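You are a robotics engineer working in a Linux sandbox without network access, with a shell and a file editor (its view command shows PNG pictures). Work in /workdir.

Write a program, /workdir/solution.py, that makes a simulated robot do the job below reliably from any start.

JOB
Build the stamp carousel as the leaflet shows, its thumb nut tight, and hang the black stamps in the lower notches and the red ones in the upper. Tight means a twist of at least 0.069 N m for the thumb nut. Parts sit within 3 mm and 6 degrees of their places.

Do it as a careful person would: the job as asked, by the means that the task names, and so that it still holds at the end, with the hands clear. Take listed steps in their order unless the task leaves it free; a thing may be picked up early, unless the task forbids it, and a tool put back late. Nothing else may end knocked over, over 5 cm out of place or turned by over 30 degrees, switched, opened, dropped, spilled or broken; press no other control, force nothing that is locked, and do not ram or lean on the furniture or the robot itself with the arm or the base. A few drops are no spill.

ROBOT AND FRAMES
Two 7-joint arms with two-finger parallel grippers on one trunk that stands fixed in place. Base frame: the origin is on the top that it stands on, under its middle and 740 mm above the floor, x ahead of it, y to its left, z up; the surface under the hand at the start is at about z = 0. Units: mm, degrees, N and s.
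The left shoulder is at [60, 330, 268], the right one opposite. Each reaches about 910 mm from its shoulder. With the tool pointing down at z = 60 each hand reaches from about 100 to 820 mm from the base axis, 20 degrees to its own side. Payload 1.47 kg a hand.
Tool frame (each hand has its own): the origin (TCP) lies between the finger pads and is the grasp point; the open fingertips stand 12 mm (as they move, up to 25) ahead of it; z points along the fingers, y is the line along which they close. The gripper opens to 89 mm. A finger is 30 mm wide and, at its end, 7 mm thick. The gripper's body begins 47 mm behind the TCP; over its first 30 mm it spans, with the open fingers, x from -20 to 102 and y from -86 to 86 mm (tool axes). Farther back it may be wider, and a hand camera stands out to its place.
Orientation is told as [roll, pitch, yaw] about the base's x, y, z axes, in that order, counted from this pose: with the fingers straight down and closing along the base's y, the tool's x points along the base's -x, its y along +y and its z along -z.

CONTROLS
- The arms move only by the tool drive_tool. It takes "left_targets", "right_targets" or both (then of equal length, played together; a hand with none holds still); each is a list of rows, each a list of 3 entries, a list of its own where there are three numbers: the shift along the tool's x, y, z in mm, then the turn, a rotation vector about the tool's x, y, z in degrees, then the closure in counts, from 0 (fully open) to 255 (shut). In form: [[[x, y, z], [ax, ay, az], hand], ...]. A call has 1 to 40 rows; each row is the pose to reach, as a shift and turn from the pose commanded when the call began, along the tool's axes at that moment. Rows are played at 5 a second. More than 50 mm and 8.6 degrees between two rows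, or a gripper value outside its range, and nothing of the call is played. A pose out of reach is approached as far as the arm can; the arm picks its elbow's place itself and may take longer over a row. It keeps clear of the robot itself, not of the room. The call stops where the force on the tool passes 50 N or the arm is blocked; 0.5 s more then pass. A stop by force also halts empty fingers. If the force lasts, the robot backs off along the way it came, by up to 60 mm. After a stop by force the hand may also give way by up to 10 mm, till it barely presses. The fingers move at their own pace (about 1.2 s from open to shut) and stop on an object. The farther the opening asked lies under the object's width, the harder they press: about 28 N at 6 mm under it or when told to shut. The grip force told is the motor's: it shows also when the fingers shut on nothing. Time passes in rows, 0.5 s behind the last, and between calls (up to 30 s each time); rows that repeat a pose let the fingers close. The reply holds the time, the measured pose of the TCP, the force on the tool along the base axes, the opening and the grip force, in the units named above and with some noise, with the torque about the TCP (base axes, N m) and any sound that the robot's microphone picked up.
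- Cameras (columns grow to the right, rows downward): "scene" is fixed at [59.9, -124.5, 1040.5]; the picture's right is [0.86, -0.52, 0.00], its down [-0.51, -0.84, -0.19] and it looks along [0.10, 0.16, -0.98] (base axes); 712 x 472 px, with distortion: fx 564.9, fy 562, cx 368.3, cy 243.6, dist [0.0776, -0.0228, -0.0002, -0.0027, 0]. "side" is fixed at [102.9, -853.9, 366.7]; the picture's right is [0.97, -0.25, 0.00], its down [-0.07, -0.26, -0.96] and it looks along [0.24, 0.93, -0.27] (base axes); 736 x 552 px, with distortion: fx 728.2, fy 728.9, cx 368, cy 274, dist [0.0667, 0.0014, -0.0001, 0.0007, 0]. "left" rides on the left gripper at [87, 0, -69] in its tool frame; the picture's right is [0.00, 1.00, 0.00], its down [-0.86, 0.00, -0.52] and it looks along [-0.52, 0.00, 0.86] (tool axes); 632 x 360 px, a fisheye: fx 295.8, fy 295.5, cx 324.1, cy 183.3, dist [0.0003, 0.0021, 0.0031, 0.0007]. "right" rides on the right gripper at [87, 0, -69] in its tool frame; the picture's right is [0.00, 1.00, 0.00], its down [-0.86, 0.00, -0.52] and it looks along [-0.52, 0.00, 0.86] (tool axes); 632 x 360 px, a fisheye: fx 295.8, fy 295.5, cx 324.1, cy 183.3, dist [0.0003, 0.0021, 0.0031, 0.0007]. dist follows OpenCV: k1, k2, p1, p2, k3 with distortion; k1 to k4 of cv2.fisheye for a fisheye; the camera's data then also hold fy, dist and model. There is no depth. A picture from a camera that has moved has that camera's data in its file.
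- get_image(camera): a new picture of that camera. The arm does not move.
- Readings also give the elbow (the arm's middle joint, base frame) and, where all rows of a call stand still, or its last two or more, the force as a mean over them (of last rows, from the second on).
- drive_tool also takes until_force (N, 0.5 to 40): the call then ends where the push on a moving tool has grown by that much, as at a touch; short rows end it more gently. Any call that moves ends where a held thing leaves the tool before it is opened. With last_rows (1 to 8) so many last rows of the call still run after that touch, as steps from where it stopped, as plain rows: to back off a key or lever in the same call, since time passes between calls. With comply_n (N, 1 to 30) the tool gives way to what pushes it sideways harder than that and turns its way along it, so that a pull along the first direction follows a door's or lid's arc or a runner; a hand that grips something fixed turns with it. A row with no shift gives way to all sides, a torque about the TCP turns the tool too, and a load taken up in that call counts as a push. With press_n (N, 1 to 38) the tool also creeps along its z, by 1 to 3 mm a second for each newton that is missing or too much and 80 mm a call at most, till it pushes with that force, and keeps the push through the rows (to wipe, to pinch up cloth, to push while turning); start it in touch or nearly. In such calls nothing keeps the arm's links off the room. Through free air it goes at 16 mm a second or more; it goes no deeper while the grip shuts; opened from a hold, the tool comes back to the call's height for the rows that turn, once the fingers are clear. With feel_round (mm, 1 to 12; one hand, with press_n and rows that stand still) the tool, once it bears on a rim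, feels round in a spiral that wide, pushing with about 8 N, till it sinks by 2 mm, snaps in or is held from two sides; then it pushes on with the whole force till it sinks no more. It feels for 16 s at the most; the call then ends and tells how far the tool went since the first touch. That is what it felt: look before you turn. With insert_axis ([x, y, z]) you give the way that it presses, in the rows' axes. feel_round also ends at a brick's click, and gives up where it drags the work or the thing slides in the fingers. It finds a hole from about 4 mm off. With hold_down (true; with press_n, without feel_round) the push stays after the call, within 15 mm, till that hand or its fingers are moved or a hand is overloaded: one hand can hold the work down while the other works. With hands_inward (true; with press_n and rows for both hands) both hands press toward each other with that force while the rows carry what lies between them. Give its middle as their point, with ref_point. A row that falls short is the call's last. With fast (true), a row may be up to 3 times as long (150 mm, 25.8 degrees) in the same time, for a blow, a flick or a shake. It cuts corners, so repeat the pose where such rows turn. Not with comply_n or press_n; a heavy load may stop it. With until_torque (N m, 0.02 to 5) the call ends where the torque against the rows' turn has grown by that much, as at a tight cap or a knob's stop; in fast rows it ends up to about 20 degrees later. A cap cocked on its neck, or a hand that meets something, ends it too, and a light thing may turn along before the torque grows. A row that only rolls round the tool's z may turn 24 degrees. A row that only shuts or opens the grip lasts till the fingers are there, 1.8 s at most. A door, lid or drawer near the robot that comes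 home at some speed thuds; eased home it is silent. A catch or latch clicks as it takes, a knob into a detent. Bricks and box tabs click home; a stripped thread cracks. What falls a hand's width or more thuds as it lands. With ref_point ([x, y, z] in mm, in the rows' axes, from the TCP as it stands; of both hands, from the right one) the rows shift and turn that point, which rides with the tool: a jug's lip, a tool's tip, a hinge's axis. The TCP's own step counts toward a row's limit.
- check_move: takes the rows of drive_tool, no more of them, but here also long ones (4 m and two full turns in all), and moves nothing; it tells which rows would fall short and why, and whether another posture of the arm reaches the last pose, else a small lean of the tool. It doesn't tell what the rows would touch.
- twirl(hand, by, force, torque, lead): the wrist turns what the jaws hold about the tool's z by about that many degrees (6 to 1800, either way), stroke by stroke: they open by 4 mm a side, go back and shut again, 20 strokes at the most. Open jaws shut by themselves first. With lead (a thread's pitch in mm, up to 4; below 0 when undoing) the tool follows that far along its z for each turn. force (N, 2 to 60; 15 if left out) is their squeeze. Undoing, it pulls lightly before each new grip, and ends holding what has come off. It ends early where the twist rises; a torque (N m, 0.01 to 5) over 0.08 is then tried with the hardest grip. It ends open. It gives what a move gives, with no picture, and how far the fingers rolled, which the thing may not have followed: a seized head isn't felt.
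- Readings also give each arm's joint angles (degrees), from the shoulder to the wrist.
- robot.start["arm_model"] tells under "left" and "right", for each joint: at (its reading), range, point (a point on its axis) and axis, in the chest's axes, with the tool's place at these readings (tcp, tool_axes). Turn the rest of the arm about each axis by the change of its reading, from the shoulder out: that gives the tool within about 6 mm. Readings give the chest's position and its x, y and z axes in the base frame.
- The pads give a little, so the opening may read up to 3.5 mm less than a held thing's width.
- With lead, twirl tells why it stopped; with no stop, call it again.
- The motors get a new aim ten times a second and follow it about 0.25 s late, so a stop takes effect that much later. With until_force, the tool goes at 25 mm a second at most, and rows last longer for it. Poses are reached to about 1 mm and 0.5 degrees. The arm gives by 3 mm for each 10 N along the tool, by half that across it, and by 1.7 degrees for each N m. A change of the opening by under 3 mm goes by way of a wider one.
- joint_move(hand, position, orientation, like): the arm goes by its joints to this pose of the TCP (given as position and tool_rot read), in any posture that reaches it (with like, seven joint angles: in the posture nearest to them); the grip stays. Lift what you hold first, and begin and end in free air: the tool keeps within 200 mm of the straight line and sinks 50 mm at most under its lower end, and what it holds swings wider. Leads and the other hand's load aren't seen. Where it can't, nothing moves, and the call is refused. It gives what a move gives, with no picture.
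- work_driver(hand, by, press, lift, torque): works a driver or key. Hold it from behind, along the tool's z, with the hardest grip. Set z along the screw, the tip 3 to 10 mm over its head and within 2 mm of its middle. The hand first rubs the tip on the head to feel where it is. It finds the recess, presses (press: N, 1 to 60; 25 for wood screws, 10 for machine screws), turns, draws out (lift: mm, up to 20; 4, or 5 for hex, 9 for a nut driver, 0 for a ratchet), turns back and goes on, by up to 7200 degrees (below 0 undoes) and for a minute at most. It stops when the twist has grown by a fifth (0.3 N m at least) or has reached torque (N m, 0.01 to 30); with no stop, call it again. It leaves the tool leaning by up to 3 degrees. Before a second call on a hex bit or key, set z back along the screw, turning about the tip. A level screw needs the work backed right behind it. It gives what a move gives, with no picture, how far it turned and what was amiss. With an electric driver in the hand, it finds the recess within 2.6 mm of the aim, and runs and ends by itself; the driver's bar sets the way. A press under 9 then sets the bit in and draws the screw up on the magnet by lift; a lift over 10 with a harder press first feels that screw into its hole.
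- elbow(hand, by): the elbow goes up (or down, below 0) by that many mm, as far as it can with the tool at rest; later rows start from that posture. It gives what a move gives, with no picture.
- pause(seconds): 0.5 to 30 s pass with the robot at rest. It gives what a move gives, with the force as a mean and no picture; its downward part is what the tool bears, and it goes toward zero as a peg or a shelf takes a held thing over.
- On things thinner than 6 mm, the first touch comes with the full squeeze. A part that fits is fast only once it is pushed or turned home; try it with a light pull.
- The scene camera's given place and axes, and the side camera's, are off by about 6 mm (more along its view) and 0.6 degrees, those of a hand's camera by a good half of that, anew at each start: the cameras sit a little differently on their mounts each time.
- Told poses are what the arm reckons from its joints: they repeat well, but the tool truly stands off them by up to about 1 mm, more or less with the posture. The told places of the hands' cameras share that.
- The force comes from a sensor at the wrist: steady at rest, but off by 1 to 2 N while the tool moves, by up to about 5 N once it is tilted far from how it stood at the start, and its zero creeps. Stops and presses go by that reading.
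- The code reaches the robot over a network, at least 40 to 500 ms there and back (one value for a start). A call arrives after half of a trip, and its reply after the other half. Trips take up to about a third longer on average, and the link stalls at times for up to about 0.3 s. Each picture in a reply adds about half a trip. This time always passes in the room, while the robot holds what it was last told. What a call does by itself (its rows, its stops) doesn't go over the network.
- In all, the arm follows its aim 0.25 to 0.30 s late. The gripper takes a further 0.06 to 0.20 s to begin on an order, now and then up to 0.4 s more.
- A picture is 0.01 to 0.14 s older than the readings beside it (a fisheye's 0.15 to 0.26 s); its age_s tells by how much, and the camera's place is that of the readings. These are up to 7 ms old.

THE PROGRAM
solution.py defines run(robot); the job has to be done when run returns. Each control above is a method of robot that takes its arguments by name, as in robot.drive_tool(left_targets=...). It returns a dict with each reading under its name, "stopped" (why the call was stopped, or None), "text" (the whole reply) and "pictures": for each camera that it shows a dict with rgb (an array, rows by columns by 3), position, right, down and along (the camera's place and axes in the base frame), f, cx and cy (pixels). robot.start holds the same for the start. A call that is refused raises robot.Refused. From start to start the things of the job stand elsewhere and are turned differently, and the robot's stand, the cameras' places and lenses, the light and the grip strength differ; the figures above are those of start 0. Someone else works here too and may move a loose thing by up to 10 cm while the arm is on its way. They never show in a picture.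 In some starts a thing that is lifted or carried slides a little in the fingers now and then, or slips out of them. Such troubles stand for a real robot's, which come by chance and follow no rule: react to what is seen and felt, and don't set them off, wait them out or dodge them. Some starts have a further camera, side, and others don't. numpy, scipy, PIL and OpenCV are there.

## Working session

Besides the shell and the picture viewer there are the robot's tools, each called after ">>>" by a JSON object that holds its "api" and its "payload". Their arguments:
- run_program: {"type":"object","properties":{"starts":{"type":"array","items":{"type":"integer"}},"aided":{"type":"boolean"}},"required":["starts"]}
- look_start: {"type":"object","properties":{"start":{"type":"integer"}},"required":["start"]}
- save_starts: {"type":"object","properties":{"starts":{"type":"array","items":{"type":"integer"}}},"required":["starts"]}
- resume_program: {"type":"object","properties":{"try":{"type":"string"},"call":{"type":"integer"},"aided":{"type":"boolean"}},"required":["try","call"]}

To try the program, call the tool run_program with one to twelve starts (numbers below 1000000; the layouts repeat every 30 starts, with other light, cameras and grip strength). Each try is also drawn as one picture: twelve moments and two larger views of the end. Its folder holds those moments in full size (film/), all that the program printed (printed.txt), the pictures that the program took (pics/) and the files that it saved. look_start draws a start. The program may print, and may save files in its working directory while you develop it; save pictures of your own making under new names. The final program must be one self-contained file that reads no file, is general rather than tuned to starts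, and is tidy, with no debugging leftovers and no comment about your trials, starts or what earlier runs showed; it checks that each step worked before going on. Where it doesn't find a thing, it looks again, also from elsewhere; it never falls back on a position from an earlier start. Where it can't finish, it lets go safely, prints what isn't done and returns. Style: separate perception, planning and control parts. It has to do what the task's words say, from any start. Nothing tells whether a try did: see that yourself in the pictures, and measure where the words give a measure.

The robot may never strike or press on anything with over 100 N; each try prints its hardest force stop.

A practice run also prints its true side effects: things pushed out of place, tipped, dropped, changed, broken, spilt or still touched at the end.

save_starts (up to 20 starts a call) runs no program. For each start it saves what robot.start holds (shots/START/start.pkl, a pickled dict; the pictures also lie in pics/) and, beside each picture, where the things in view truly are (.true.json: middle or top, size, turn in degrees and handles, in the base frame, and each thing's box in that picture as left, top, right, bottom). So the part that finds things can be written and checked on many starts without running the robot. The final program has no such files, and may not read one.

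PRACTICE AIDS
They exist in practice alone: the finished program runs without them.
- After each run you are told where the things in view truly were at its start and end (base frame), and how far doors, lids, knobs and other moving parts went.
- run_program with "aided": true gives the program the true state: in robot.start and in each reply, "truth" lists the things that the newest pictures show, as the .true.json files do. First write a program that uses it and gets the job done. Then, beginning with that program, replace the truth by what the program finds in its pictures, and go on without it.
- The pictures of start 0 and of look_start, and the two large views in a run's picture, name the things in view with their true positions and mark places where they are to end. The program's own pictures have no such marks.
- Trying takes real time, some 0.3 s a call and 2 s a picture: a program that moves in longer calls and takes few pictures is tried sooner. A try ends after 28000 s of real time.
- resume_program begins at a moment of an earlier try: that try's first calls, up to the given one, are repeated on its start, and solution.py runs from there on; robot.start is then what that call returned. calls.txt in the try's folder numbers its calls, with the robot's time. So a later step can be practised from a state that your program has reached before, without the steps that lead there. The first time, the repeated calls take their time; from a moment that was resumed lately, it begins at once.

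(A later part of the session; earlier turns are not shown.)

```bash
cd /workdir && cat src/e_job.py
```

```text
# ======================================================================================
# The job
# ======================================================================================

TIGHT = 0.11   # N m: what the nut has to bear, well over the 0.069 that is asked for
MOST_STEPS, MOST_SETBACKS = 70, 16


class CannotFinish(Exception):
    """Trying again would not help."""


class Job:
    """Does the first step that is still open, and after a setback looks at the table anew."""

    def __init__(self, robot):
        self.robot, self.world, self.arm, self.overview = robot, None, None, None
        self.arms = {side: Arm(robot, side) for side in SIGNS}
        self.unsurveyed, self.lost, self.pushed = ['right', 'left'], set(), []
        self.tight = self.inspected = False

    def run(self):
        setbacks, trouble = 0, None
        for _ in range(MOST_STEPS):
            step = self.recover if trouble else self.next_step()
            if step is None:
                return
            try:
                step()
                trouble = None
            except Setback as setback:
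                setbacks, trouble = setbacks + 1, setback
                print(f'Setback: {setback}.')
                if setbacks > MOST_SETBACKS:
                    break
        raise CannotFinish('too much went wrong')

    def next_step(self):
        if self.world is None:
            return self.begin
        if self.unsurveyed:
            return self.survey
        if len(self.world.tower) <= len(STACK):
            return self.stack
        if not self.tight:
            return self.tighten
        if self.notches_to_fill():
            return self.hang
        if not self.inspected:
            return self.inspect
        return self.push_home if self.notches_to_mend() else None

    def notches_to_fill(self):
        world = self.world
        return [notch for notch in world.notches if notch not in world.hung and (
            STAMPS_OF[notch[0]] not in self.lost or any(t.shape is STAMPS_OF[notch[0]] for t in world.loose))]

    def notches_to_mend(self):
        return [notch for notch in self.world.hung if askew(self.world, notch) and self.pushed.count(notch) < 2]

    def not_done(self):
        world = self.world
        if world is None or not world.tower:
            return ['nothing is built']
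        things = [f'the {shape.name} is not on the post' for shape in STACK[len(world.tower) - 1:]]
        things += [] if self.tight else ['the thumb nut is not tight']
        for stamp in STAMPS_OF.values():
            count = PARTS[stamp] - sum(t.shape is stamp and not askew(world, n) for n, t in world.hung.items())
            things += [f'{count} {stamp.name}(s) not hung'] if count else []
        return things

    # ---- Getting about

    def rise(self):
        """Lifts the hand over everything; a stretched arm draws in as it rises."""
        arm = self.arm
        if arm.position[2] < SAFE_HEIGHT - 5:
            top, inward = at_height(arm.pose, SAFE_HEIGHT), unit((arm.chain.points[0] - arm.position) * [1, 1, 0])
            arm.move(top if arm.reaches([top]) else shifted(top, 80 * inward))

    def follow(self, poses):
        for pose in poses:
            if not self.arm.hop(pose):
                raise Setback(f'the {self.arm.side} arm found no way')

    def park(self):
        self.rise()
        self.follow(WAY_OUT[self.arm.side])
        self.arm = None

    def use(self, side):
        """Brings that arm to the board, with the other one out of its way."""
        if self.arm is not self.arms[side]:
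            if self.arm is not None:
                self.park()
            self.arm = self.arms[side]
            self.follow(WAY_OUT[side][-2::-1])
        return self.arm

    def travel(self, goal, then=()):
        """Goes to the goal by a clear route from which the poses in then are in reach, if there is one."""
        arm = self.arm
        for route in itertools.islice(routes(self.world, arm.pose, goal, arm.gap, arm.held), 4):
            if arm.reaches([*route, *then]):
                arm.move(*route)
                return True
        return False

    # ---- Looking

    def look(self):
        return self.arm.look(self.world.board)

    def looks(self, poses):
        """Views from those of the poses that the hand can get to."""
        self.rise()
        self.arm.set_opening(89)
        views = []
        for pose in poses:
            high = at_height(pose, SAFE_HEIGHT)
            if (views or self.arm.hop(high)) and self.travel(pose, [high]):
                views.append(self.look())
        return views

    def begin(self):
        """Clears the view and finds the board: from above, else with a hand camera."""
        for side in ('right', 'left'):
            self.arm = self.arms[side]
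            self.park()
        self.overview = View(self.robot.get_image(camera='scene')['pictures']['scene'])
        for x, azimuth in itertools.product((300, 450), (-180, -20)):
            if find_board(self.overview) is None and self.use('right').hop(np.array([x, 0, 450, azimuth, -10.0])):
                self.overview = self.arm.look(None)
        self.world = World(find_board(self.overview))
        if self.world.board is None:
            raise CannotFinish('the board is not to be seen')

    def survey(self):
        """Finds the parts on a hand's half of the board, and measures on them how its camera sits."""
        world, side = self.world, self.unsurveyed[0]
        camera, centre = self.use(side).camera, world.board.place(SIGNS[side] * 170)
        places = places_near(centre, 230) + UP * BOARD_TOP
        places = places[world.board.beyond(places) < 15]
        views = self.looks(poses_above(centre, side))
        bold = [shape for shape in PARTS if shape not in (NUT, SLEEVE)]
        for view in views:
            seen = World(world.board)
            find_missing(seen, [view], places, bold, SEEN)
            if seen.tower and seen.loose:
                break
        else:
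            raise Setback('the parts are not to be seen')
        camera.calibrate(seen.things(), views, (10, 6, 3, 2))
        find_missing(world, views, places, bold, SEEN)
        views += self.looks(close_poses(world.board, side)) if world.tower else []
        near = [thing for thing in world.things() if norm(thing.origin - centre) < 230]
        camera.calibrate(near, views, (8, 5, 3, 2, 2))
        find_missing(world, views, places, PARTS, SURE)
        world.pegs += [Thing(PEG, thing.origin, thing.axes) for thing in world.loose if thing.shape is SLEEVE]
        if not world.tower:
            raise Setback('the foot is not to be seen')
        align_board(world, self.overview)
        self.unsurveyed.pop(0)

    def measure_carousel(self):
        """Finds where the post stands now, from opposite sides; returns the views."""
        world, sign = self.world, SIGNS[self.arm.side]
        views = self.looks([np.r_[world.post[:2], 285, sign * azimuth, -5] for azimuth in (100, 250)])
        if not fit_carousel(world, views, 0):
            finds = search(world.landmark.shape, views, places_near(world.post, 130) + UP * world.landmark.origin[2])
            if not finds:
                raise Setback('the carousel is not to be seen')
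            world.move_carousel(finds[0][0])
        if not world.hung:
            fit_upper_disc(world, views)
        return views

    def take_stock(self, near):
        """Checks the parts round a point, and looks farther afield for those that are missing."""
        world, side, finds = self.world, self.arm.side, []
        tours = [(centre, poses_above(centre, side)) for centre in [near, *stations(world.board)]]
        tours.insert(1, (world.post, poses_round_carousel(world.post, side)))
        for centre, poses in tours:
            views = self.looks(poses)
            if not views:
                continue
            check_loose(world, views, centre, 170)
            if norm((centre - world.post)[:2]) < 170:
                self.check_carousel(views)
            finds += find_missing(world, views, resting_places(world, centre, 170), PARTS, SURE, fallen=True)
            if centre is world.post and self.wants(SLEEVE) and self.sleeve_on_post():
                world.tower.append(world.next_seat())
            if not any(world.missing(shape) for shape in PARTS if shape not in self.lost):
                return
        adopt(world, finds, SEEN)
        self.lost = {shape for shape in PARTS if world.missing(shape)}

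    def wants(self, shape):
        """Whether that shape comes next on the post and one of its kind is unaccounted for."""
        world = self.world
        return len(world.tower) <= len(STACK) and world.next_seat().shape is shape and world.missing(shape) > 0

    def check_carousel(self, views):
        world = self.world
        fit_carousel(world, views, 2)
        if self.tight:
            check_notches(world, views)
        elif any(self.wants(shape) for shape in (LARGE_DISC, SMALL_DISC, NUT)):
            world.tower += filter(None, [part_on_post(world, views)])

    def sleeve_on_post(self):
        """A bright sleeve hardly shows on the bright post, so the fingers feel for it."""
        seat, arm = self.world.next_seat(), self.arm
        grasp = self.choose(seat, mounting_grasps(seat))
        if grasp is None:
            return False
        pose = grasp.pose(seat)
        if not self.travel(backed_off(pose, 60), [pose]) or arm.touch(pose, 5):
            raise Setback('the fingers could not get to the post')
        arm.set_opening(GRIPS[SLEEVE].width - 7)
        there = arm.grips(seat)
        self.release(GRIPS[SLEEVE].opening)
        return there

    def confirm(self, thing, views):
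        """Checks in the newest view that the part is still there, and refits it to all of them."""
        others = self.world.things(thing)
        if in_view(thing, views[-1:], others):
            fitted, score = settle(thing, views[-1:], others)
            if score < 0.8 * SEEN or norm(fitted.middle - thing.middle) > 6:
                raise Setback(f'the {thing.shape.name} is not where it was')
            thing.become(settle(fitted, views, others)[0])

    def sight_load(self):
        """Measures how far the held part has slid and turned; returns the view."""
        arm, view = self.arm, self.look()
        if arm.held.shape is not SLEEVE:
            load, score = fit_along(arm.load, [view], self.world.things(), range(-3, 14), 0.3)
            if score < 0.7 * SEEN:
                raise Setback(f'the {load.shape.name} does not sit right in the fingers')
            arm.held = load.within(arm.position, arm.axes)
        return view

    # ---- Taking and leaving

    def loose_part(self, shape):
        """The part of that shape to take next: an upright one, near the post."""
        world = self.world
        if not any(thing.shape is shape for thing in world.loose) and shape not in self.lost:
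            self.take_stock(self.arm.position)
            return None
        return min((thing for thing in world.loose if thing.shape is shape), default=None,
                   key=lambda thing: (thing.lean > UPRIGHT, norm(thing.origin - world.post)))

    def choose(self, thing, grasps):
        """Brings the open hand over the part, for the first grasp that is clear and in reach."""
        arm, near = self.arm, False
        self.rise()
        for grasp in itertools.islice(clear_grasps(self.world, thing, grasps), 30):
            path = grasp.approach(thing)
            high = at_height(path[0], max(SAFE_HEIGHT, path[0][2]))
            near = near or arm.hop(high)
            if near and arm.reaches([high, *path]):
                arm.set_opening(grasp.opening)
                arm.move(high)
                return grasp
        return None

    def pick(self, thing, grasps):
        """Takes and lifts the part, looking on the way down; False if no grasp will do."""
        arm, views = self.arm, []
        grasp = self.choose(thing, grasps)
        if grasp is None:
            return False
        self.world.letdowns.append(thing.moved(0))
        for stage in range(len(grasp.way) + 2):
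            pose = grasp.approach(thing)[stage]
            if stage < 2:
                arm.move(pose)
            elif arm.touch(pose, 5) and norm(arm.position - pose[:3]) > 4:
                raise Setback(f'something is in the way of the {thing.shape.name}')
            if stage == 0 or thing.shape is not SLEEVE or thing.lean > UPRIGHT:
                views.append(self.look())
                self.confirm(thing, views)
        arm.touch(at_height(grasp.pose(thing), arm.position[2]), 5)
        arm.grasp(thing, grasp)
        self.world.loose.remove(thing)
        self.world.letdowns.pop()
        arm.move(*(shifted(arm.pose, shift) for shift in grasp.way), step=15)
        return True

    def fetch(self, thing):
        """Takes the part as it is held for mounting; where that won't do, sets it up handily instead."""
        if self.pick(thing, mounting_grasps(thing)):
            return True
        self.rearrange(thing)
        return False

    def rearrange(self, thing):
        """Sets the part on a free spot, upright if that can be; if it is hemmed in, a neighbour instead."""
        world, sides = self.world, sorted(SIGNS, key=lambda side: side != self.arm.side)
        for part, grasps, side in itertools.product(neighbours(world, thing), (moving_grasps, makeshift_grasps), sides):
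            if any(clear_grasps(world, part, grasps(part, side))):
                self.use(side)
                if self.pick(part, grasps(part, side)):
                    return self.set_down()
        world.letdowns.append(thing.moved(0))
        raise Setback(f'neither hand can take the {thing.shape.name}')

    def set_down(self):
        """Sets the held part on a free spot, and looks how it rests there."""
        arm = self.arm
        for pose in itertools.islice(resting_poses(self.world, arm.held, arm.side, arm.pose, arm.gap, arm.makeshift), 30):
            if self.travel(raised(pose, 40), [pose]):
                break
        else:
            raise Setback(f'there is no place for the {arm.held.shape.name}')
        arm.touch(raised(pose, -10), 3)
        place = arm.load.middle
        self.release(opening_round(arm.gap))
        self.take_stock(place)

    def release(self, opening):
        self.arm.set_opening(opening)
        self.arm.move(backed_off(self.arm.pose, 55), step=20)

    def recover(self):
        """Frees the hand, and looks anew where it was at work."""
        arm = self.arm
        if arm is None or self.world is None:
            return
        arm.rest()
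        if arm.held is not None:
            arm.move(shifted(arm.pose, drawn_out(self.world, arm.load)), step=10)
            return self.set_down()
        place = arm.position
        if place[2] < SAFE_HEIGHT - 50:
            self.release(max(arm.opening, min(arm.gap + 12, 89), 45))
        if not self.unsurveyed:
            self.take_stock(place)

    # ---- Building

    def stack(self):
        """Puts the next part on the post."""
        world, shape = self.world, self.world.next_seat().shape
        arm = self.use(GRIPS[shape].side)
        thing = self.loose_part(shape)
        if thing is None:
            if shape in self.lost:
                raise CannotFinish(f'the {shape.name} is not to be found')
            return
        self.measure_carousel()
        if not self.fetch(thing):
            return
        seat, yaw = world.next_seat().origin, notch_yaw(world)
        for pose in itertools.islice(poses_on_post(world, arm.held, yaw), 10):
            if self.travel(over_post(pose, seat, shape), [pose]):
                break
        else:
            raise Setback(f'there is no way to the post with the {shape.name}')
        self.sight_load()
        for _ in range(2):
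            pose = upright_pose(arm.held, seat, arm.pose[3] + turn_to(arm.load, yaw))
            arm.move(at_height(pose, arm.position[2] + 2))
            self.lower_onto_post(pose, seat[2])
            seat = np.r_[arm.load.origin[:2], seat[2]]
            if abs(turn_to(arm.load, yaw)) < 1.5:
                break
        self.release(GRIPS[shape].opening)
        thing = world.next_seat() if shape is SLEEVE else part_on_post(world, [self.look()])
        if thing is None:
            raise Setback(f'the {shape.name} does not show on the post')
        world.tower.append(thing)

    def lower_onto_post(self, pose, level):
        """Lowers the held part till it sits; where it catches on the post, feels for its bore."""
        arm, shape, aim = self.arm, self.arm.held.shape, pose
        allowed = {SLEEVE: GRIPS[SLEEVE].sag + 5, NUT: 12}.get(shape, 4)
        for radius in (2.5, 2.5, 4, 4, None):
            if not arm.touch(raised(aim, -6), 4):
                raise Setback(f'the {shape.name} found nothing to sit on')
            self.sight_load()
            if arm.load.origin[2] - level < allowed:
                return
            if radius:
                caught = arm.position[2]
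                arm.feel_for_hole(radius)
                sank = caught - arm.position[2] > 1.5
                aim = np.r_[arm.position[:2], pose[2:]] if sank else pose
                if not sank:
                    arm.move(raised(arm.pose, 3), at_height(pose, caught + 3), step=5)
        raise Setback(f'the {shape.name} does not go onto the post')

    def tighten(self):
        """Screws the nut down, tries its twist at rest and checks that it sits on the disc."""
        world, arm = self.world, self.use('right')
        nut, seat = world.tower[-1], world.tower[-2].at(SMALL_DISC.height)
        self.sight_nut(self.measure_carousel())
        grasp = self.choose(nut, map(GRIPS[NUT].grasp, (-110, -80, -140)))
        if grasp is None:
            raise Setback('the thumb nut is out of reach')
        arm.move(raised(grasp.pose(nut), 40))
        for _ in range(4):
            self.sight_nut([self.look()])
            if arm.touch(np.r_[grasp.pose(nut)[:3], arm.pose[3], 0], 5):
                raise Setback('something is in the way of the thumb nut')
            if arm.twirl(1440, TIGHT):
                self.sight_nut([self.look()])
                arm.grasp(nut, grasp)
                self.tight = arm.twist(TIGHT)
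            arm.set_opening(GRIPS[NUT].opening)
            if self.tight:
                break
            arm.move(grasp.pose(nut))
        self.release(GRIPS[NUT].opening)
        self.sight_nut(self.measure_carousel())
        if not self.tight or nut.origin[2] - seat[2] > 2.5:
            self.tight = False
            raise Setback('the thumb nut is not home')

    def sight_nut(self, views):
        world = self.world
        nut = world.tower.pop()
        found = part_on_post(world, views)
        if found is None:
            raise Setback('the thumb nut does not show on the post')
        nut.origin = np.r_[world.post[:2], found.origin[2]]
        world.tower.append(nut)

    # ---- Hanging

    def hang(self):
        """Hangs a stamp, the black ones first; what stands in front of the notch is taken or moved first."""
        world, arm = self.world, self.use('right')
        notch = min(self.notches_to_fill(), key=lambda n: (n[0] is SMALL_DISC, len(in_the_way(world, n))))
        shape, blocking = STAMPS_OF[notch[0]], in_the_way(world, notch)
        self.inspected = False
        if len(blocking) > 1 or blocking and blocking[0].shape is not shape:
            return self.rearrange(blocking[0])
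        stamp = blocking[0] if blocking else self.loose_part(shape)
        if stamp is None or not self.fetch(stamp):
            return
        for entry, home in poses_at_notch(world, arm.held, notch, arm.pose[3]):
            if self.travel(entry, [home]):
                break
        else:
            raise Setback('there is no way to the notch')
        fit_carousel(world, [self.sight_load()], 4.5, [arm.load])
        arm.move(upright_pose(arm.held, entry_of(world.seat_in(notch)), arm.pose[3]))
        self.slide_home(notch)

    def slide_home(self, notch):
        """Slides the held stamp to the notch's end, lowers its knob onto the disc and checks it there."""
        world, arm = self.world, self.arm
        seat, start = world.seat_in(notch), arm.pose
        home = at_height(upright_pose(arm.held, seat.origin, start[3]), start[2])
        for aside in (0, 1.2, -1.2):
            aim = shifted(home, seat.axes[:, 1] * aside)
            if not arm.touch(aim, 2.5) or seat.local(arm.load.origin)[0] < 1.5:
                break
            arm.move(shifted(arm.pose, seat.axes[:, 0] * 2))
        if seat.local(arm.load.origin)[0] > 6 or not arm.touch(raised(arm.pose, -ENTRY_UP - 4), 2.5):
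            arm.move(at_height(arm.pose, start[2]), step=5)
            raise Setback(f'the {seat.shape.name} does not go into its notch')
        world.hung[notch] = arm.load
        self.release(RELEASE_GAP)
        stamp = stamp_in(world, notch, [self.look()])
        if stamp is None:
            raise Setback(f'the {seat.shape.name} does not show in its notch')
        world.hung[notch] = stamp

    def push_home(self):
        """Takes a stamp that hangs short of its notch's end, and slides it in."""
        world, arm, notch = self.world, self.use('right'), self.notches_to_mend()[0]
        stamp = world.hung[notch]
        self.pushed.append(notch)
        self.inspected = False
        facing = azimuths('right', -135, world.seat_in(notch).yaw + 180, 360)
        grasp = self.choose(stamp, map(GRIPS[stamp.shape].grasp, facing))
        if grasp is None:
            return
        arm.move(grasp.approach(stamp)[1])
        self.confirm(stamp, [self.look()])
        if arm.touch(grasp.pose(stamp), 5):
            raise Setback(f'something is in the way of the {stamp.shape.name}')
        arm.grasp(world.hung.pop(notch), grasp)
        arm.move(raised(arm.pose, 4))
        self.slide_home(notch)

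    def inspect(self):
        """Looks at the finished carousel from above and from three sides."""
        self.use('right')
        views = self.measure_carousel()
        check_notches(self.world, views + self.looks(poses_round_carousel(self.world.post, 'right')))
        self.inspected = True

    def leave(self):
        """Lets go of what is still held, as low as it can, and takes the hand away."""
        try:
            if self.arm is not None and self.arm.held is not None:
                self.arm.touch(at_height(self.arm.pose, BOARD_TOP), 3)
                self.release(opening_round(self.arm.gap))
            if self.arm is not None:
                self.park()
        except Setback as setback:
            print(f'Setback: {setback}.')


def run(robot):
    job = Job(robot)
    try:
        job.run()
    except CannotFinish as reason:
        print(f'Stopping: {reason}.')
    job.leave()
    left = job.not_done()
    print('Not done: ' + '; '.join(left) + '.' if left else 'The carousel is built and all ten stamps hang.')
```

```bash
cd /workdir && cat src/b_vision.py
```

```text
# ======================================================================================
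# Perception: outlines of the models are matched with edges in the pictures
# ======================================================================================

# Colours are counted relative to the board's. For each material: the mix of red, green and
# blue that falls across its outline, and by how much the same mix of logarithms falls.
EDGE_MIX = np.array([[-1, 0, 0], [0, 0, 1], [1, -1, 0], [1, 0, -1], [-1, 0, 1], [0, 1, 0], [-1, 0, 0]], np.float32)
EDGE_FALL = np.array([0.5, 0.2, 0.35, 0.15, 0.2, 0.35, 0.4], np.float32)
EDGE_WORTH = np.array([1, 1, 1, 1, 0.5, 0.6, 3])


def ramp(value, zero, one):
    return np.clip((value - zero) / (one - zero), 0, 1)


class View:
    """A picture with its camera's model and place."""

    def __init__(self, picture, eye=None, axes=None):
        self.rgb = cv2.GaussianBlur(picture['rgb'].astype(np.float32), (0, 0), 0.7)
        self.eye, self.axes = camera_place(picture) if eye is None else (eye, axes)
        self.focal = np.array([picture['f'], picture.get('fy', picture['f'])])
        self.centre = np.array([picture['cx'], picture['cy']])
        self.dist = np.array(picture.get('dist', np.zeros(5)), float)
        self.fisheye = picture.get('model') == 'fisheye'
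        rim = cv2.GaussianBlur(self.rgb.max(2), (0, 0), 2) < 4
        self.blocked = cv2.dilate(rim.astype(np.float32), np.ones((9, 9)))
        self.image = self.looks = None

    def shift(self, twist):
        """Corrects the camera's place by a shift and a turn in its own axes."""
        self.eye, self.axes = self.eye + self.axes @ twist[:3], self.axes @ rotation(twist[3:])

    def project(self, points):
        q, k = (points - self.eye) @ self.axes, self.dist
        if self.fisheye:
            r = np.hypot(q[..., 0], q[..., 1]) + 1e-9
            t = np.arctan2(r, q[..., 2])
            t2 = np.minimum(t * t, 2.0)
            flat = q[..., :2] * (t / r * (1 + t2 * np.polyval(k[3::-1], t2)))[..., None]
        else:
            flat = q[..., :2] / np.maximum(q[..., 2:], 1.0)
            x, y = flat[..., 0], flat[..., 1]
            r2 = np.minimum(x * x + y * y, 1.5)
            flat = flat * (1 + r2 * np.polyval(k[[4, 1, 0]], r2))[..., None] + np.stack(
                [2 * k[2] * x * y + k[3] * (r2 + 2 * x * x),
                 2 * k[3] * x * y + k[2] * (r2 + 2 * y * y)], -1)
        return (flat * self.focal + self.centre).astype(np.float32)

    def sample(self, image, points):
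        """The image's values at a 2-d array of points; NaN outside the picture."""
        return cv2.remap(image, self.project(points), None, cv2.INTER_LINEAR, borderValue=(np.nan,) * 4)

    def block(self, corners):
        """Leaves out the part of the picture that a convex body covers."""
        cv2.fillConvexPoly(self.blocked, cv2.convexHull(self.project(corners).astype(np.int32)), 1)

    def colour_of(self, board):
        points = board.grid(8, -10)[None]
        return np.median(self.sample(self.rgb, points)[self.sample(self.blocked, points) == 0], 0)

    def balance(self, board_colour):
        """Prepares, for each material, how like it each pixel is and its edge measure."""
        self.image = np.where(self.blocked[..., None] > 0, np.nan, self.rgb / board_colour).astype(np.float32)
        logs = np.log(self.image + 0.03)
        level, redness, warmth = logs[..., 0], logs[..., 0] - logs[..., 1], logs[..., 0] - logs[..., 2]
        likeness = {DARK: ramp(level, -0.4, -0.7) * ramp(redness, 0.45, 0.3),
                    WHITE: ramp(warmth, -0.1, -0.25) * ramp(level, -0.9, -0.5),
                    RED: ramp(redness, 0.25, 0.45),
                    WOOD: ramp(warmth, 0.03, 0.12) * ramp(redness, 0.45, 0.3) * ramp(level, -1.5, -1.1),
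                    STEEL: ramp(warmth, -0.05, -0.2) * ramp(level, -1.1, -0.7),
                    BRASS: ramp(warmth, 0.0, 0.15) * ramp(level, -0.9, -0.5),
                    GREY: ramp(level, -0.05, -0.3) * ramp(warmth, 0.0, -0.1)}
        self.looks = [np.dstack([likeness[m], logs @ EDGE_MIX[m] / EDGE_FALL[m]]).astype(np.float32)
                      for m in MATERIALS]


def camera_place(picture):
    u, _, v = np.linalg.svd(np.array([picture[k] for k in ('right', 'down', 'along')], float).T)
    return np.array(picture['position'], float), u @ v


class HandCamera:
    """A camera on a gripper. How it sits there is told only roughly, and is measured on the parts."""

    def __init__(self, picture, position, axes):
        eye, turn = camera_place(picture)
        self.eye, self.axes, self.board_colour = (eye - position) @ axes, axes.T @ turn, None

    def view(self, picture, position, axes, gap, board):
        view = View(picture, position + axes @ self.eye, axes @ self.axes)
        for hull in finger_hulls(gap):
            view.block(position + hull @ axes.T)
        if board is not None:
            if self.board_colour is None:
                self.board_colour = view.colour_of(board)
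            view.balance(self.board_colour)
        return view

    def calibrate(self, things, views, reaches):
        """Corrects the camera's mount, the views and the places of the upright things together."""
        freedoms = [freedom([6, 6, 0], [0, 0, 4 if thing.shape.notches else 0]) for thing in things]
        fitted, twist = refine(things, freedoms, views, reaches=reaches, calibrate=True)
        self.eye, self.axes = self.eye + self.axes @ twist[:3], self.axes @ rotation(twist[3:])
        for thing, fit in zip(things, fitted):
            thing.become(fit)


def find_board(view):
    """The largest warm-coloured patch on the table in front of the robot, or None."""
    points = MAP + UP * BOARD_TOP
    rgb = np.nan_to_num(view.sample(view.rgb, points)) + 3
    warmth = np.log(rgb[..., 0] / rgb[..., 2])
    lit = (rgb.min(2) > 25) & (abs(points[..., :2] - [360, 0]) < [280, 520]).all(2)
    if not lit.any():
        return None
    wood = lit & (warmth > np.percentile(warmth[lit], 30) + 0.3)
    wood = cv2.morphologyEx(wood.astype(np.uint8), cv2.MORPH_OPEN, np.ones((2, 2)))
    count, labels, stats, _ = cv2.connectedComponentsWithStats(wood)
    if count < 2:
        return None
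    patch = points[labels == 1 + stats[1:, cv2.CC_STAT_AREA].argmax()]
    centre, size, angle = cv2.minAreaRect(patch[:, :2].astype(np.float32))
    if min(size) < 180 or max(size) < 500:
        return None
    angle = 90 + wrap(angle + (90 if size[1] > size[0] else 0) - 90, 180)
    board = Board(np.array([*centre, BOARD_TOP]), rotation(UP * angle), np.array(sorted(size)[::-1]) / 2)
    bare = bare_table(view, board)
    board.verge = MAP_STEP * (distance_transform_edt(~bare) - distance_transform_edt(bare))
    return board


def bare_table(view, board):
    """Which points of the map are on the board, or on the table round it with nothing unknown on it."""
    red, green, blue = np.log(view.sample(cv2.GaussianBlur(view.rgb, (0, 0), 1), MAP) + 3).transpose(2, 0, 1)
    colour, outside = np.dstack([green, red - blue, red - green]), board.beyond(MAP)
    change = colour - np.nanmedian(colour[(outside > 12) & (outside < 30)], 0)
    like = ((change > [-0.9, -0.06, -0.06]) & (change < [0.3, 0.06, 0.06])).all(2)
    patches, _ = label(binary_opening(binary_closing(like | (outside < 15)), np.ones((9, 9))))
    at_mast = (norm(MAP) < 130) & (MAP[..., 0] > -30)
    return binary_erosion(patches == np.median(patches[outside < 0])) | (outside < 25) | at_mast


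def crossed(thing, points, eye, through=False):
    """For each point and piece of the thing: does the sight line to the point cross the piece?"""
    start = thing.local(eye)
    way = thing.local(points) - start
    radius, bottom, top = thing.shape.bounds.T
    rise = np.where(abs(way[:, 2:]) < 1e-6, 1e-6, way[:, 2:])
    a, b = (bottom - start[2]) / rise, (top - start[2]) / rise
    first = np.maximum(np.minimum(a, b), 0)
    last = np.minimum(np.maximum(a, b), 9 if through else 0.999)
    nearest = -(way[:, :2] @ start[:2]) / (dot(way[:, :2], way[:, :2]) + 1e-9)
    along = np.clip(nearest[:, None], first, last)
    return (first < last) & (norm(start[:2] + along[..., None] * way[:, None, :2]) < radius)


def visible_outline(thing, view, others=()):
    """Points, outward normals and materials of the outline that nothing known hides."""
    points, normals, materials, pieces = thing.shape.outline(thing.local(view.eye))
    points, normals = thing.origin + points @ thing.axes.T, normals @ thing.axes.T
    alike = materials[:, None] == thing.shape.materials
    hidden = crossed(thing, points, view.eye) | alike & crossed(thing, points + normals, view.eye, True)
    keep = ~(hidden & (pieces[:, None] != np.arange(len(thing.shape.bounds)))).any(1)
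    for other in others:
        keep &= ~crossed(other, points, view.eye).any(1)
    return points[keep], normals[keep], materials[keep]


def match_streak(sleeve, views, others, shifts):
    """A lying sleeve mirrors its ground at the edges, but shows as a bright grey streak of its own length."""
    spine = sleeve.at(np.r_[np.linspace(4, sleeve.shape.height - 4, 8), -11, sleeve.shape.height + 11][:, None])
    found, counted = np.zeros((2, len(shifts), len(spine)))
    for view in views:
        across = np.array([-12, 12, -6, -3, 0, 3, 6])[:, None] * unit(np.cross(sleeve.axis, view.eye - sleeve.middle))
        probes = (spine[:, None] + across).reshape(-1, 3) + shifts[:, None]
        bright = view.sample(view.looks[WHITE], probes)[..., 1].reshape(len(shifts), len(spine), -1)
        grey = view.sample(view.looks[STEEL], probes)[..., 0].reshape(bright.shape)[..., 2:].max(2)
        core = bright[..., 2:].max(2)
        fit = grey * np.tanh(np.maximum(core - bright[..., :2].max(2), 0) / 1.5)
        fit[:, 8:] = np.tanh(np.maximum(core[:, [0, 7]] - core[:, 8:], 0) / 1.5)
        for other in others:
            fit[:, crossed(other, spine, view.eye).any(1)] = np.nan
        found, counted = found + np.nan_to_num(fit), counted + ~np.isnan(fit)
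    body, ends = (found[:, part].sum(1) / (counted[:, part].sum(1) + 0.01) for part in (slice(8), slice(8, None)))
    return body * (0.2 + 0.8 * ends) * ramp(counted.sum(1), 0, 9), 6 * counted.sum(1)


def match(thing, views, others=(), shifts=np.zeros((1, 3)), slack=0.0, most=200):
    """How well the thing, at each shift, shows in the views (0 to 1) and how much of it is in view."""
    if thing.shape is SLEEVE and thing.lying:
        return match_streak(thing, views, others, shifts)
    found, counted = np.zeros((2, len(shifts), len(MATERIALS)))
    for view in views:
        points, normals, materials = visible_outline(thing, view, others)
        across = normals * np.maximum(1.6 * norm(points - view.eye) / view.focal[0], 1.2 + slack)[:, None]
        for m in np.unique(materials):
            chosen = np.flatnonzero(materials == m)
            every = -(-len(chosen) // most)
            chosen = chosen[::every]
            inside, outside = (view.sample(view.looks[m], points[chosen] + side * across[chosen] + shifts[:, None])
                               for side in (-1, 1))
            fit = inside[..., 0] * np.clip(inside[..., 1] - outside[..., 1], 0, 1)
            found[:, m] += every * np.nansum(fit, 1)
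            counted[:, m] += every * (~np.isnan(fit)).sum(1)
    weights = EDGE_WORTH / (counted + 12)
    return (found * weights).sum(1) / (counted * weights + 0.01).sum(1), counted.sum(1)


def measure_edges(view, points, normals, materials, reach):
    """For each outline point: its edge's distance outward (pixels), the edge's contrast, mm per pixel."""
    pixel = norm(points - view.eye) / view.focal[0]
    steps = np.arange(-reach - 1.5, reach + 1.6, 0.5)
    probes = points[:, None] + (pixel[:, None] * steps)[..., None] * normals[:, None]
    profile = dot(view.sample(view.image, probes), EDGE_MIX[materials][:, None])
    fall = np.nan_to_num(profile[:, :-4] - profile[:, 4:], nan=-1.0)
    best = np.clip(fall.argmax(1), 1, fall.shape[1] - 2)
    a, b, c = (fall[np.arange(len(best)), best + k] for k in (-1, 0, 1))
    peak = steps[best + 2] + 0.5 * np.clip(0.5 * (a - c) / np.minimum(a - 2 * b + c, -1e-6), -1, 1)
    whole = ~np.isnan(profile[:, 2 * reach - 2:2 * reach + 9]).any(1) & (np.minimum(a, c) > -1)
    return peak, np.where(whole & (b >= a) & (b >= c), b, 0), pixel


def freedom(shift, turn=(0, 0, 0), azimuth=0.0):
    """A pose's likely errors as a matrix; the axes run along the azimuth, to its left and up."""
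    return np.kron(np.eye(2), rotation(UP * azimuth)) * np.r_[shift, turn]


def refine(things, freedoms, views, others=(), reaches=(6, 4, 2, 2), calibrate=False):
    """Fits the things to the edges in the views. Returns them and the correction of the camera's mount.

    With calibrate, the views are corrected too: by the mount that they share and a little each.
    """
    freedoms = list(freedoms)
    if calibrate:
        freedoms += [freedom([0.3] * 3, [0.08] * 3)] * len(views) + [freedom([3] * 3, [0.4] * 3)]
    state, fitted = np.zeros((len(freedoms), 6)), list(things)
    for reach in reaches:
        rows, gaps, weights = [np.zeros((0, state.size))], [], []
        for (k, view), (index, thing) in itertools.product(enumerate(views), enumerate(fitted)):
            rest = [t for t in (*fitted, *others) if t is not thing]
            points, normals, materials = visible_outline(thing, view, rest)
            if len(points) == 0:
                continue
            gap, contrast, pixel = measure_edges(view, points, normals, materials, reach)
            row = np.zeros((len(points), *state.shape))
            lever = np.radians(np.cross(points - thing.middle, normals))
            row[:, index] = np.c_[normals, lever] @ freedoms[index]
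            for slot in (len(things) + k, -1) if calibrate else ():
                lever = np.radians(np.cross(points - view.eye, normals))
                row[:, slot] = -np.c_[normals @ view.axes, lever @ view.axes] @ freedoms[slot]
            rows.append(row.reshape(len(points), -1) / pixel[:, None])
            gaps.extend(gap)
            weights.extend(ramp(contrast, 0.03, 0.18))
        rows, gaps, weights = np.vstack(rows), np.array(gaps), np.array(weights)
        step = np.zeros(state.size)
        for spread in np.geomspace(reach, max(reach / 4, 0.6), 6):
            trust = weights / (1 + ((gaps - rows @ step) / spread) ** 2) ** 2
            step = np.linalg.solve((rows.T * trust) @ rows + np.eye(state.size),
                                   rows.T @ (trust * gaps) - state.ravel())
        step = step.reshape(state.shape)
        state += step
        fitted = [thing.moved(*np.split(free @ s, 2)) for thing, free, s in zip(things, freedoms, state)]
        for slot, view in enumerate(views if calibrate else (), len(things)):
            view.shift(freedoms[slot] @ step[slot] + freedoms[-1] @ step[-1])
    return fitted, (freedoms[-1] @ state[-1] if calibrate else None)


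GONE, SEEN, SURE = 0.2, 0.5, 0.62


def best_yaw(disc, views, others):
    half = 180 / disc.shape.notches[0]
    return max((disc.moved(0, disc.axis * yaw) for yaw in np.arange(-half, half, 2.0)),
               key=lambda turned: match(turned, views, others, slack=0.5)[0][0])


def centre_on_streak(sleeve, views, others):
    shifts, turns = np.mgrid[-8:9:2, -8:9:2, 0:1].reshape(3, -1).T, np.arange(-15, 16, 5)
    for _ in range(2):
        worth = np.array([match(sleeve.moved(0, UP * turn), views, others, shifts)[0] for turn in turns]) ** 10 + 1e-20
        sleeve = sleeve.moved(worth.sum(0) @ shifts / worth.sum(), UP * (worth.sum(1) @ turns) / worth.sum())
    return sleeve


def settle(thing, views, others=(), fallen=False):
    """Fits a part that rests about where it is said to; returns it and how well it shows.

    After a fall, a part that seems to stand may lean on something.
    """
    if thing.shape is SLEEVE and thing.lying:
        thing = centre_on_streak(thing, views, others)
        return thing, match(thing, views, others)[0][0]
    tipping = freedom([5, 5, 4], [6, 6, 4])
    if thing.on_end or thing.shape is SLEEVE:
        free = freedom([5, 5, 0], [0, 0, 4 if thing.shape.notches else 0])
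    elif thing.lying:
        free = freedom([5, 5, 1.5 * len(views) - 1], [0, 3 * len(views), 10], azimuth_of(thing.axis))
    else:
        free = tipping * min(len(views), 3) / 3
    (thing,), _ = refine([thing], [free], views, others)
    if thing.lean < UPRIGHT:
        thing.axes = leaning(thing.yaw, 0)
    score = match(thing, views, others)[0][0]
    if fallen and thing.lean < UPRIGHT and thing.shape is not SLEEVE and len(views) > 1:
        (tipped,), _ = refine([thing], [tipping], views, others)
        if tipped.lean > 5 and match(tipped, views, others)[0][0] > score + 0.02:
            return settle(tipped, views, others)
    return thing, score


def lean_on_peg(world, thing):
    """Only the top of a standing sleeve shows. If that is a little beside a peg, the sleeve is cocked on it."""
    for peg in world.pegs if thing.shape is SLEEVE and not thing.lying else ():
        up = thing.at(SLEEVE.height) - peg.middle
        if 6 < norm(up[:2]) < 31:
            axes = leaning(azimuth_of(up), np.degrees(np.arcsin(norm(up[:2]) / SLEEVE.height)))
            return Thing(SLEEVE, peg.middle, axes)
    return thing


def rest_poses(shape, fallen):
    """The ways a part can rest with its middle over the origin."""
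    for lean, height in [(0, shape.height / 2), *(shape.rests if fallen else ())]:
        for azimuth in np.linspace(0, 360, 1 + int(30 * np.sin(np.radians(lean))), endpoint=False):
            axes = leaning(azimuth, lean)
            yield Thing(shape, UP * height - axes[:, 2] * shape.height / 2, axes)


def search(shape, views, places, others=(), fallen=False, count=1):
    """Parts of that shape that seem to rest on any of the places, each with how well it shows."""
    _, tiles = np.unique(places // [48, 48, 40], axis=0, return_inverse=True)
    guesses = []
    for tile in range(tiles.max() + 1):
        spots = places[tiles.ravel() == tile]
        centre = spots.mean(0)
        for pose in rest_poses(shape, fallen):
            scores, _ = match(pose.moved(centre), views, shifts=spots - centre, slack=1.2, most=20)
            guesses.append((scores.max(), pose.moved(spots[scores.argmax()])))
    results = []
    for score, guess in sorted(guesses, key=lambda g: -g[0]):
        if score < SEEN / 2 or len(results) >= 2 * count + 8:
            break
        if overlaps(guess, [*others, *STAND]) or any(norm(guess.origin - t.origin) < 8 for t, _ in results):
            continue
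        if shape.notches:
            guess = best_yaw(guess, views, others)
        thing, score = settle(guess, views, others, fallen)
        doubtful = fallen and sum(match(thing, [view], others)[0][0] > 0.8 * SEEN for view in views) < 2
        results.append((thing, score * (0.8 if doubtful else 1)))
    return sorted((result for result in results if result[1] > SEEN), key=lambda result: -result[1])


def overlaps(thing, others):
    core = np.vstack([thing.skin, thing.at(np.linspace(0, thing.shape.height, 12)[:, None])])
    for other in others:
        if norm(other.middle - thing.middle) < 200:
            depth = -distance_to(other, core)
            if depth.max() > 6 or (depth > 0).mean() > 0.3 or norm(other.middle - thing.middle) < 15:
                return True
    return False


def in_view(thing, views, others):
    """Whether enough of the thing's outline would show to judge if it is there."""
    return match(thing, views, others)[1][0] > 40


def fit_along(thing, views, others, drops, free):
    """Fits an upright part whose height is in doubt; returns it and how well it shows."""
    shifts = -UP * np.array(drops, float)[:, None]
    thing = thing.moved(shifts[match(thing, views, others, shifts, slack=0.3)[0].argmax()])
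    if thing.shape.notches:
        thing = best_yaw(thing, views, others)
    (thing,), _ = refine([thing], [freedom([free, free, 4], [0, 0, 5 if thing.shape.notches else 0])],
                         views, others, reaches=(6, 4, 2))
    return thing, match(thing, views, others)[0][0]


def fit_carousel(world, views, tolerance, held=()):
    """Whether the views show the carousel; it is moved if they show it farther off than the tolerance."""
    mark, others = world.landmark, [*world.things(world.landmark), *held]
    fitted, score = settle(mark, views, others)
    if mark.shape.notches and len(views) > 1:
        fitted, score = settle(best_yaw(fitted, views, others), views, others)
    if score > 0.8 * SEEN and norm(fitted.skin - mark.skin).max() > tolerance:
        world.move_carousel(fitted)
    return score > 0.8 * SEEN


def fit_upper_disc(world, views):
    """The upper disc can turn on the post until the nut is tight."""
    disc = world.discs.get(SMALL_DISC)
    if disc is not None:
        fitted, score = fit_along(disc, views, world.things(disc), [0], 0.3)
        if score > 0.8 * SEEN:
            disc.axes = fitted.axes


def part_on_post(world, views):
    """The next part of the stack if it shows in its seat, else None; the nut may be still on top of its thread."""
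    seat = world.next_seat()
    thing, score = fit_along(seat, views, world.things(), range(-15 if seat.shape is NUT else -1, 2), 0.3)
    if score > 0.8 * SEEN:
        return Thing(thing.shape, thing.origin if seat.shape is NUT else seat.origin, thing.axes)
    return None


def stamp_in(world, notch, views):
    """The stamp that hangs anywhere along the notch, or None."""
    seat = world.seat_in(notch)
    places = seat.origin + heading(seat.yaw) * np.arange(0, 20, 2.0)[:, None]
    others = [thing for thing in world.things(world.hung.get(notch)) if thing.shape is seat.shape or thing in world.tower]
    guess = seat.moved(places[match(seat, views, others, places - seat.origin, slack=0.5)[0].argmax()] - seat.origin)
    stamp, score = settle(guess, views, others)
    return stamp if score > 0.8 * SEEN else None


def align_board(world, view):
    """Moves the board by as much as the view that it was found in is off at the foot."""
    view.balance(view.colour_of(world.board))
    for foot, _ in search(FOOT, [view], world.post + np.mgrid[-28:29:4, -28:29:4, 0:1].reshape(3, -1).T)[:1]:
        view.eye = view.eye + world.post - foot.origin
        world.board = find_board(view) or world.board


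def check_notches(world, views):
    for notch in world.notches:
        if in_view(world.seat_in(notch), views, world.things(world.hung.get(notch))):
            stamp = stamp_in(world, notch, views)
            world.hung.pop(notch, None)
            if stamp is not None:
                world.hung[notch] = stamp


def check_loose(world, views, centre, radius):
    """Forgets the loose parts near a point that aren't where they were, and refits the others."""
    for thing in list(world.loose):
        others = world.things(thing)
        if norm((thing.middle - centre)[:2]) < radius and in_view(thing, views, others):
            fitted, score = settle(thing, views, others, fallen=True)
            if score - distrust(world, fitted) > SEEN:
                thing.become(lean_on_peg(world, fitted))
            else:
                world.loose.remove(thing)


def distrust(world, thing):
    return 0.08 * world.misses(thing)


def adopt(world, finds, bar):
    """Takes the clearest finds for the parts that are missing."""
    for thing, score in sorted(finds, key=lambda find: distrust(world, find[0]) - find[1]):
        if score - distrust(world, thing) > bar and world.missing(thing.shape) and not overlaps(thing, world.things() + STAND):
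            (world.tower if thing.shape is FOOT else world.loose).append(lean_on_peg(world, thing))


def find_missing(world, views, places, shapes, bar, fallen=False):
    """Adopts the missing parts that show better than the bar; returns the fainter finds too."""
    finds = []
    for shape in shapes:
        if world.missing(shape):
            finds += search(shape, views, places, world.things(), fallen, world.missing(shape))
            adopt(world, finds, bar)
    return finds
```

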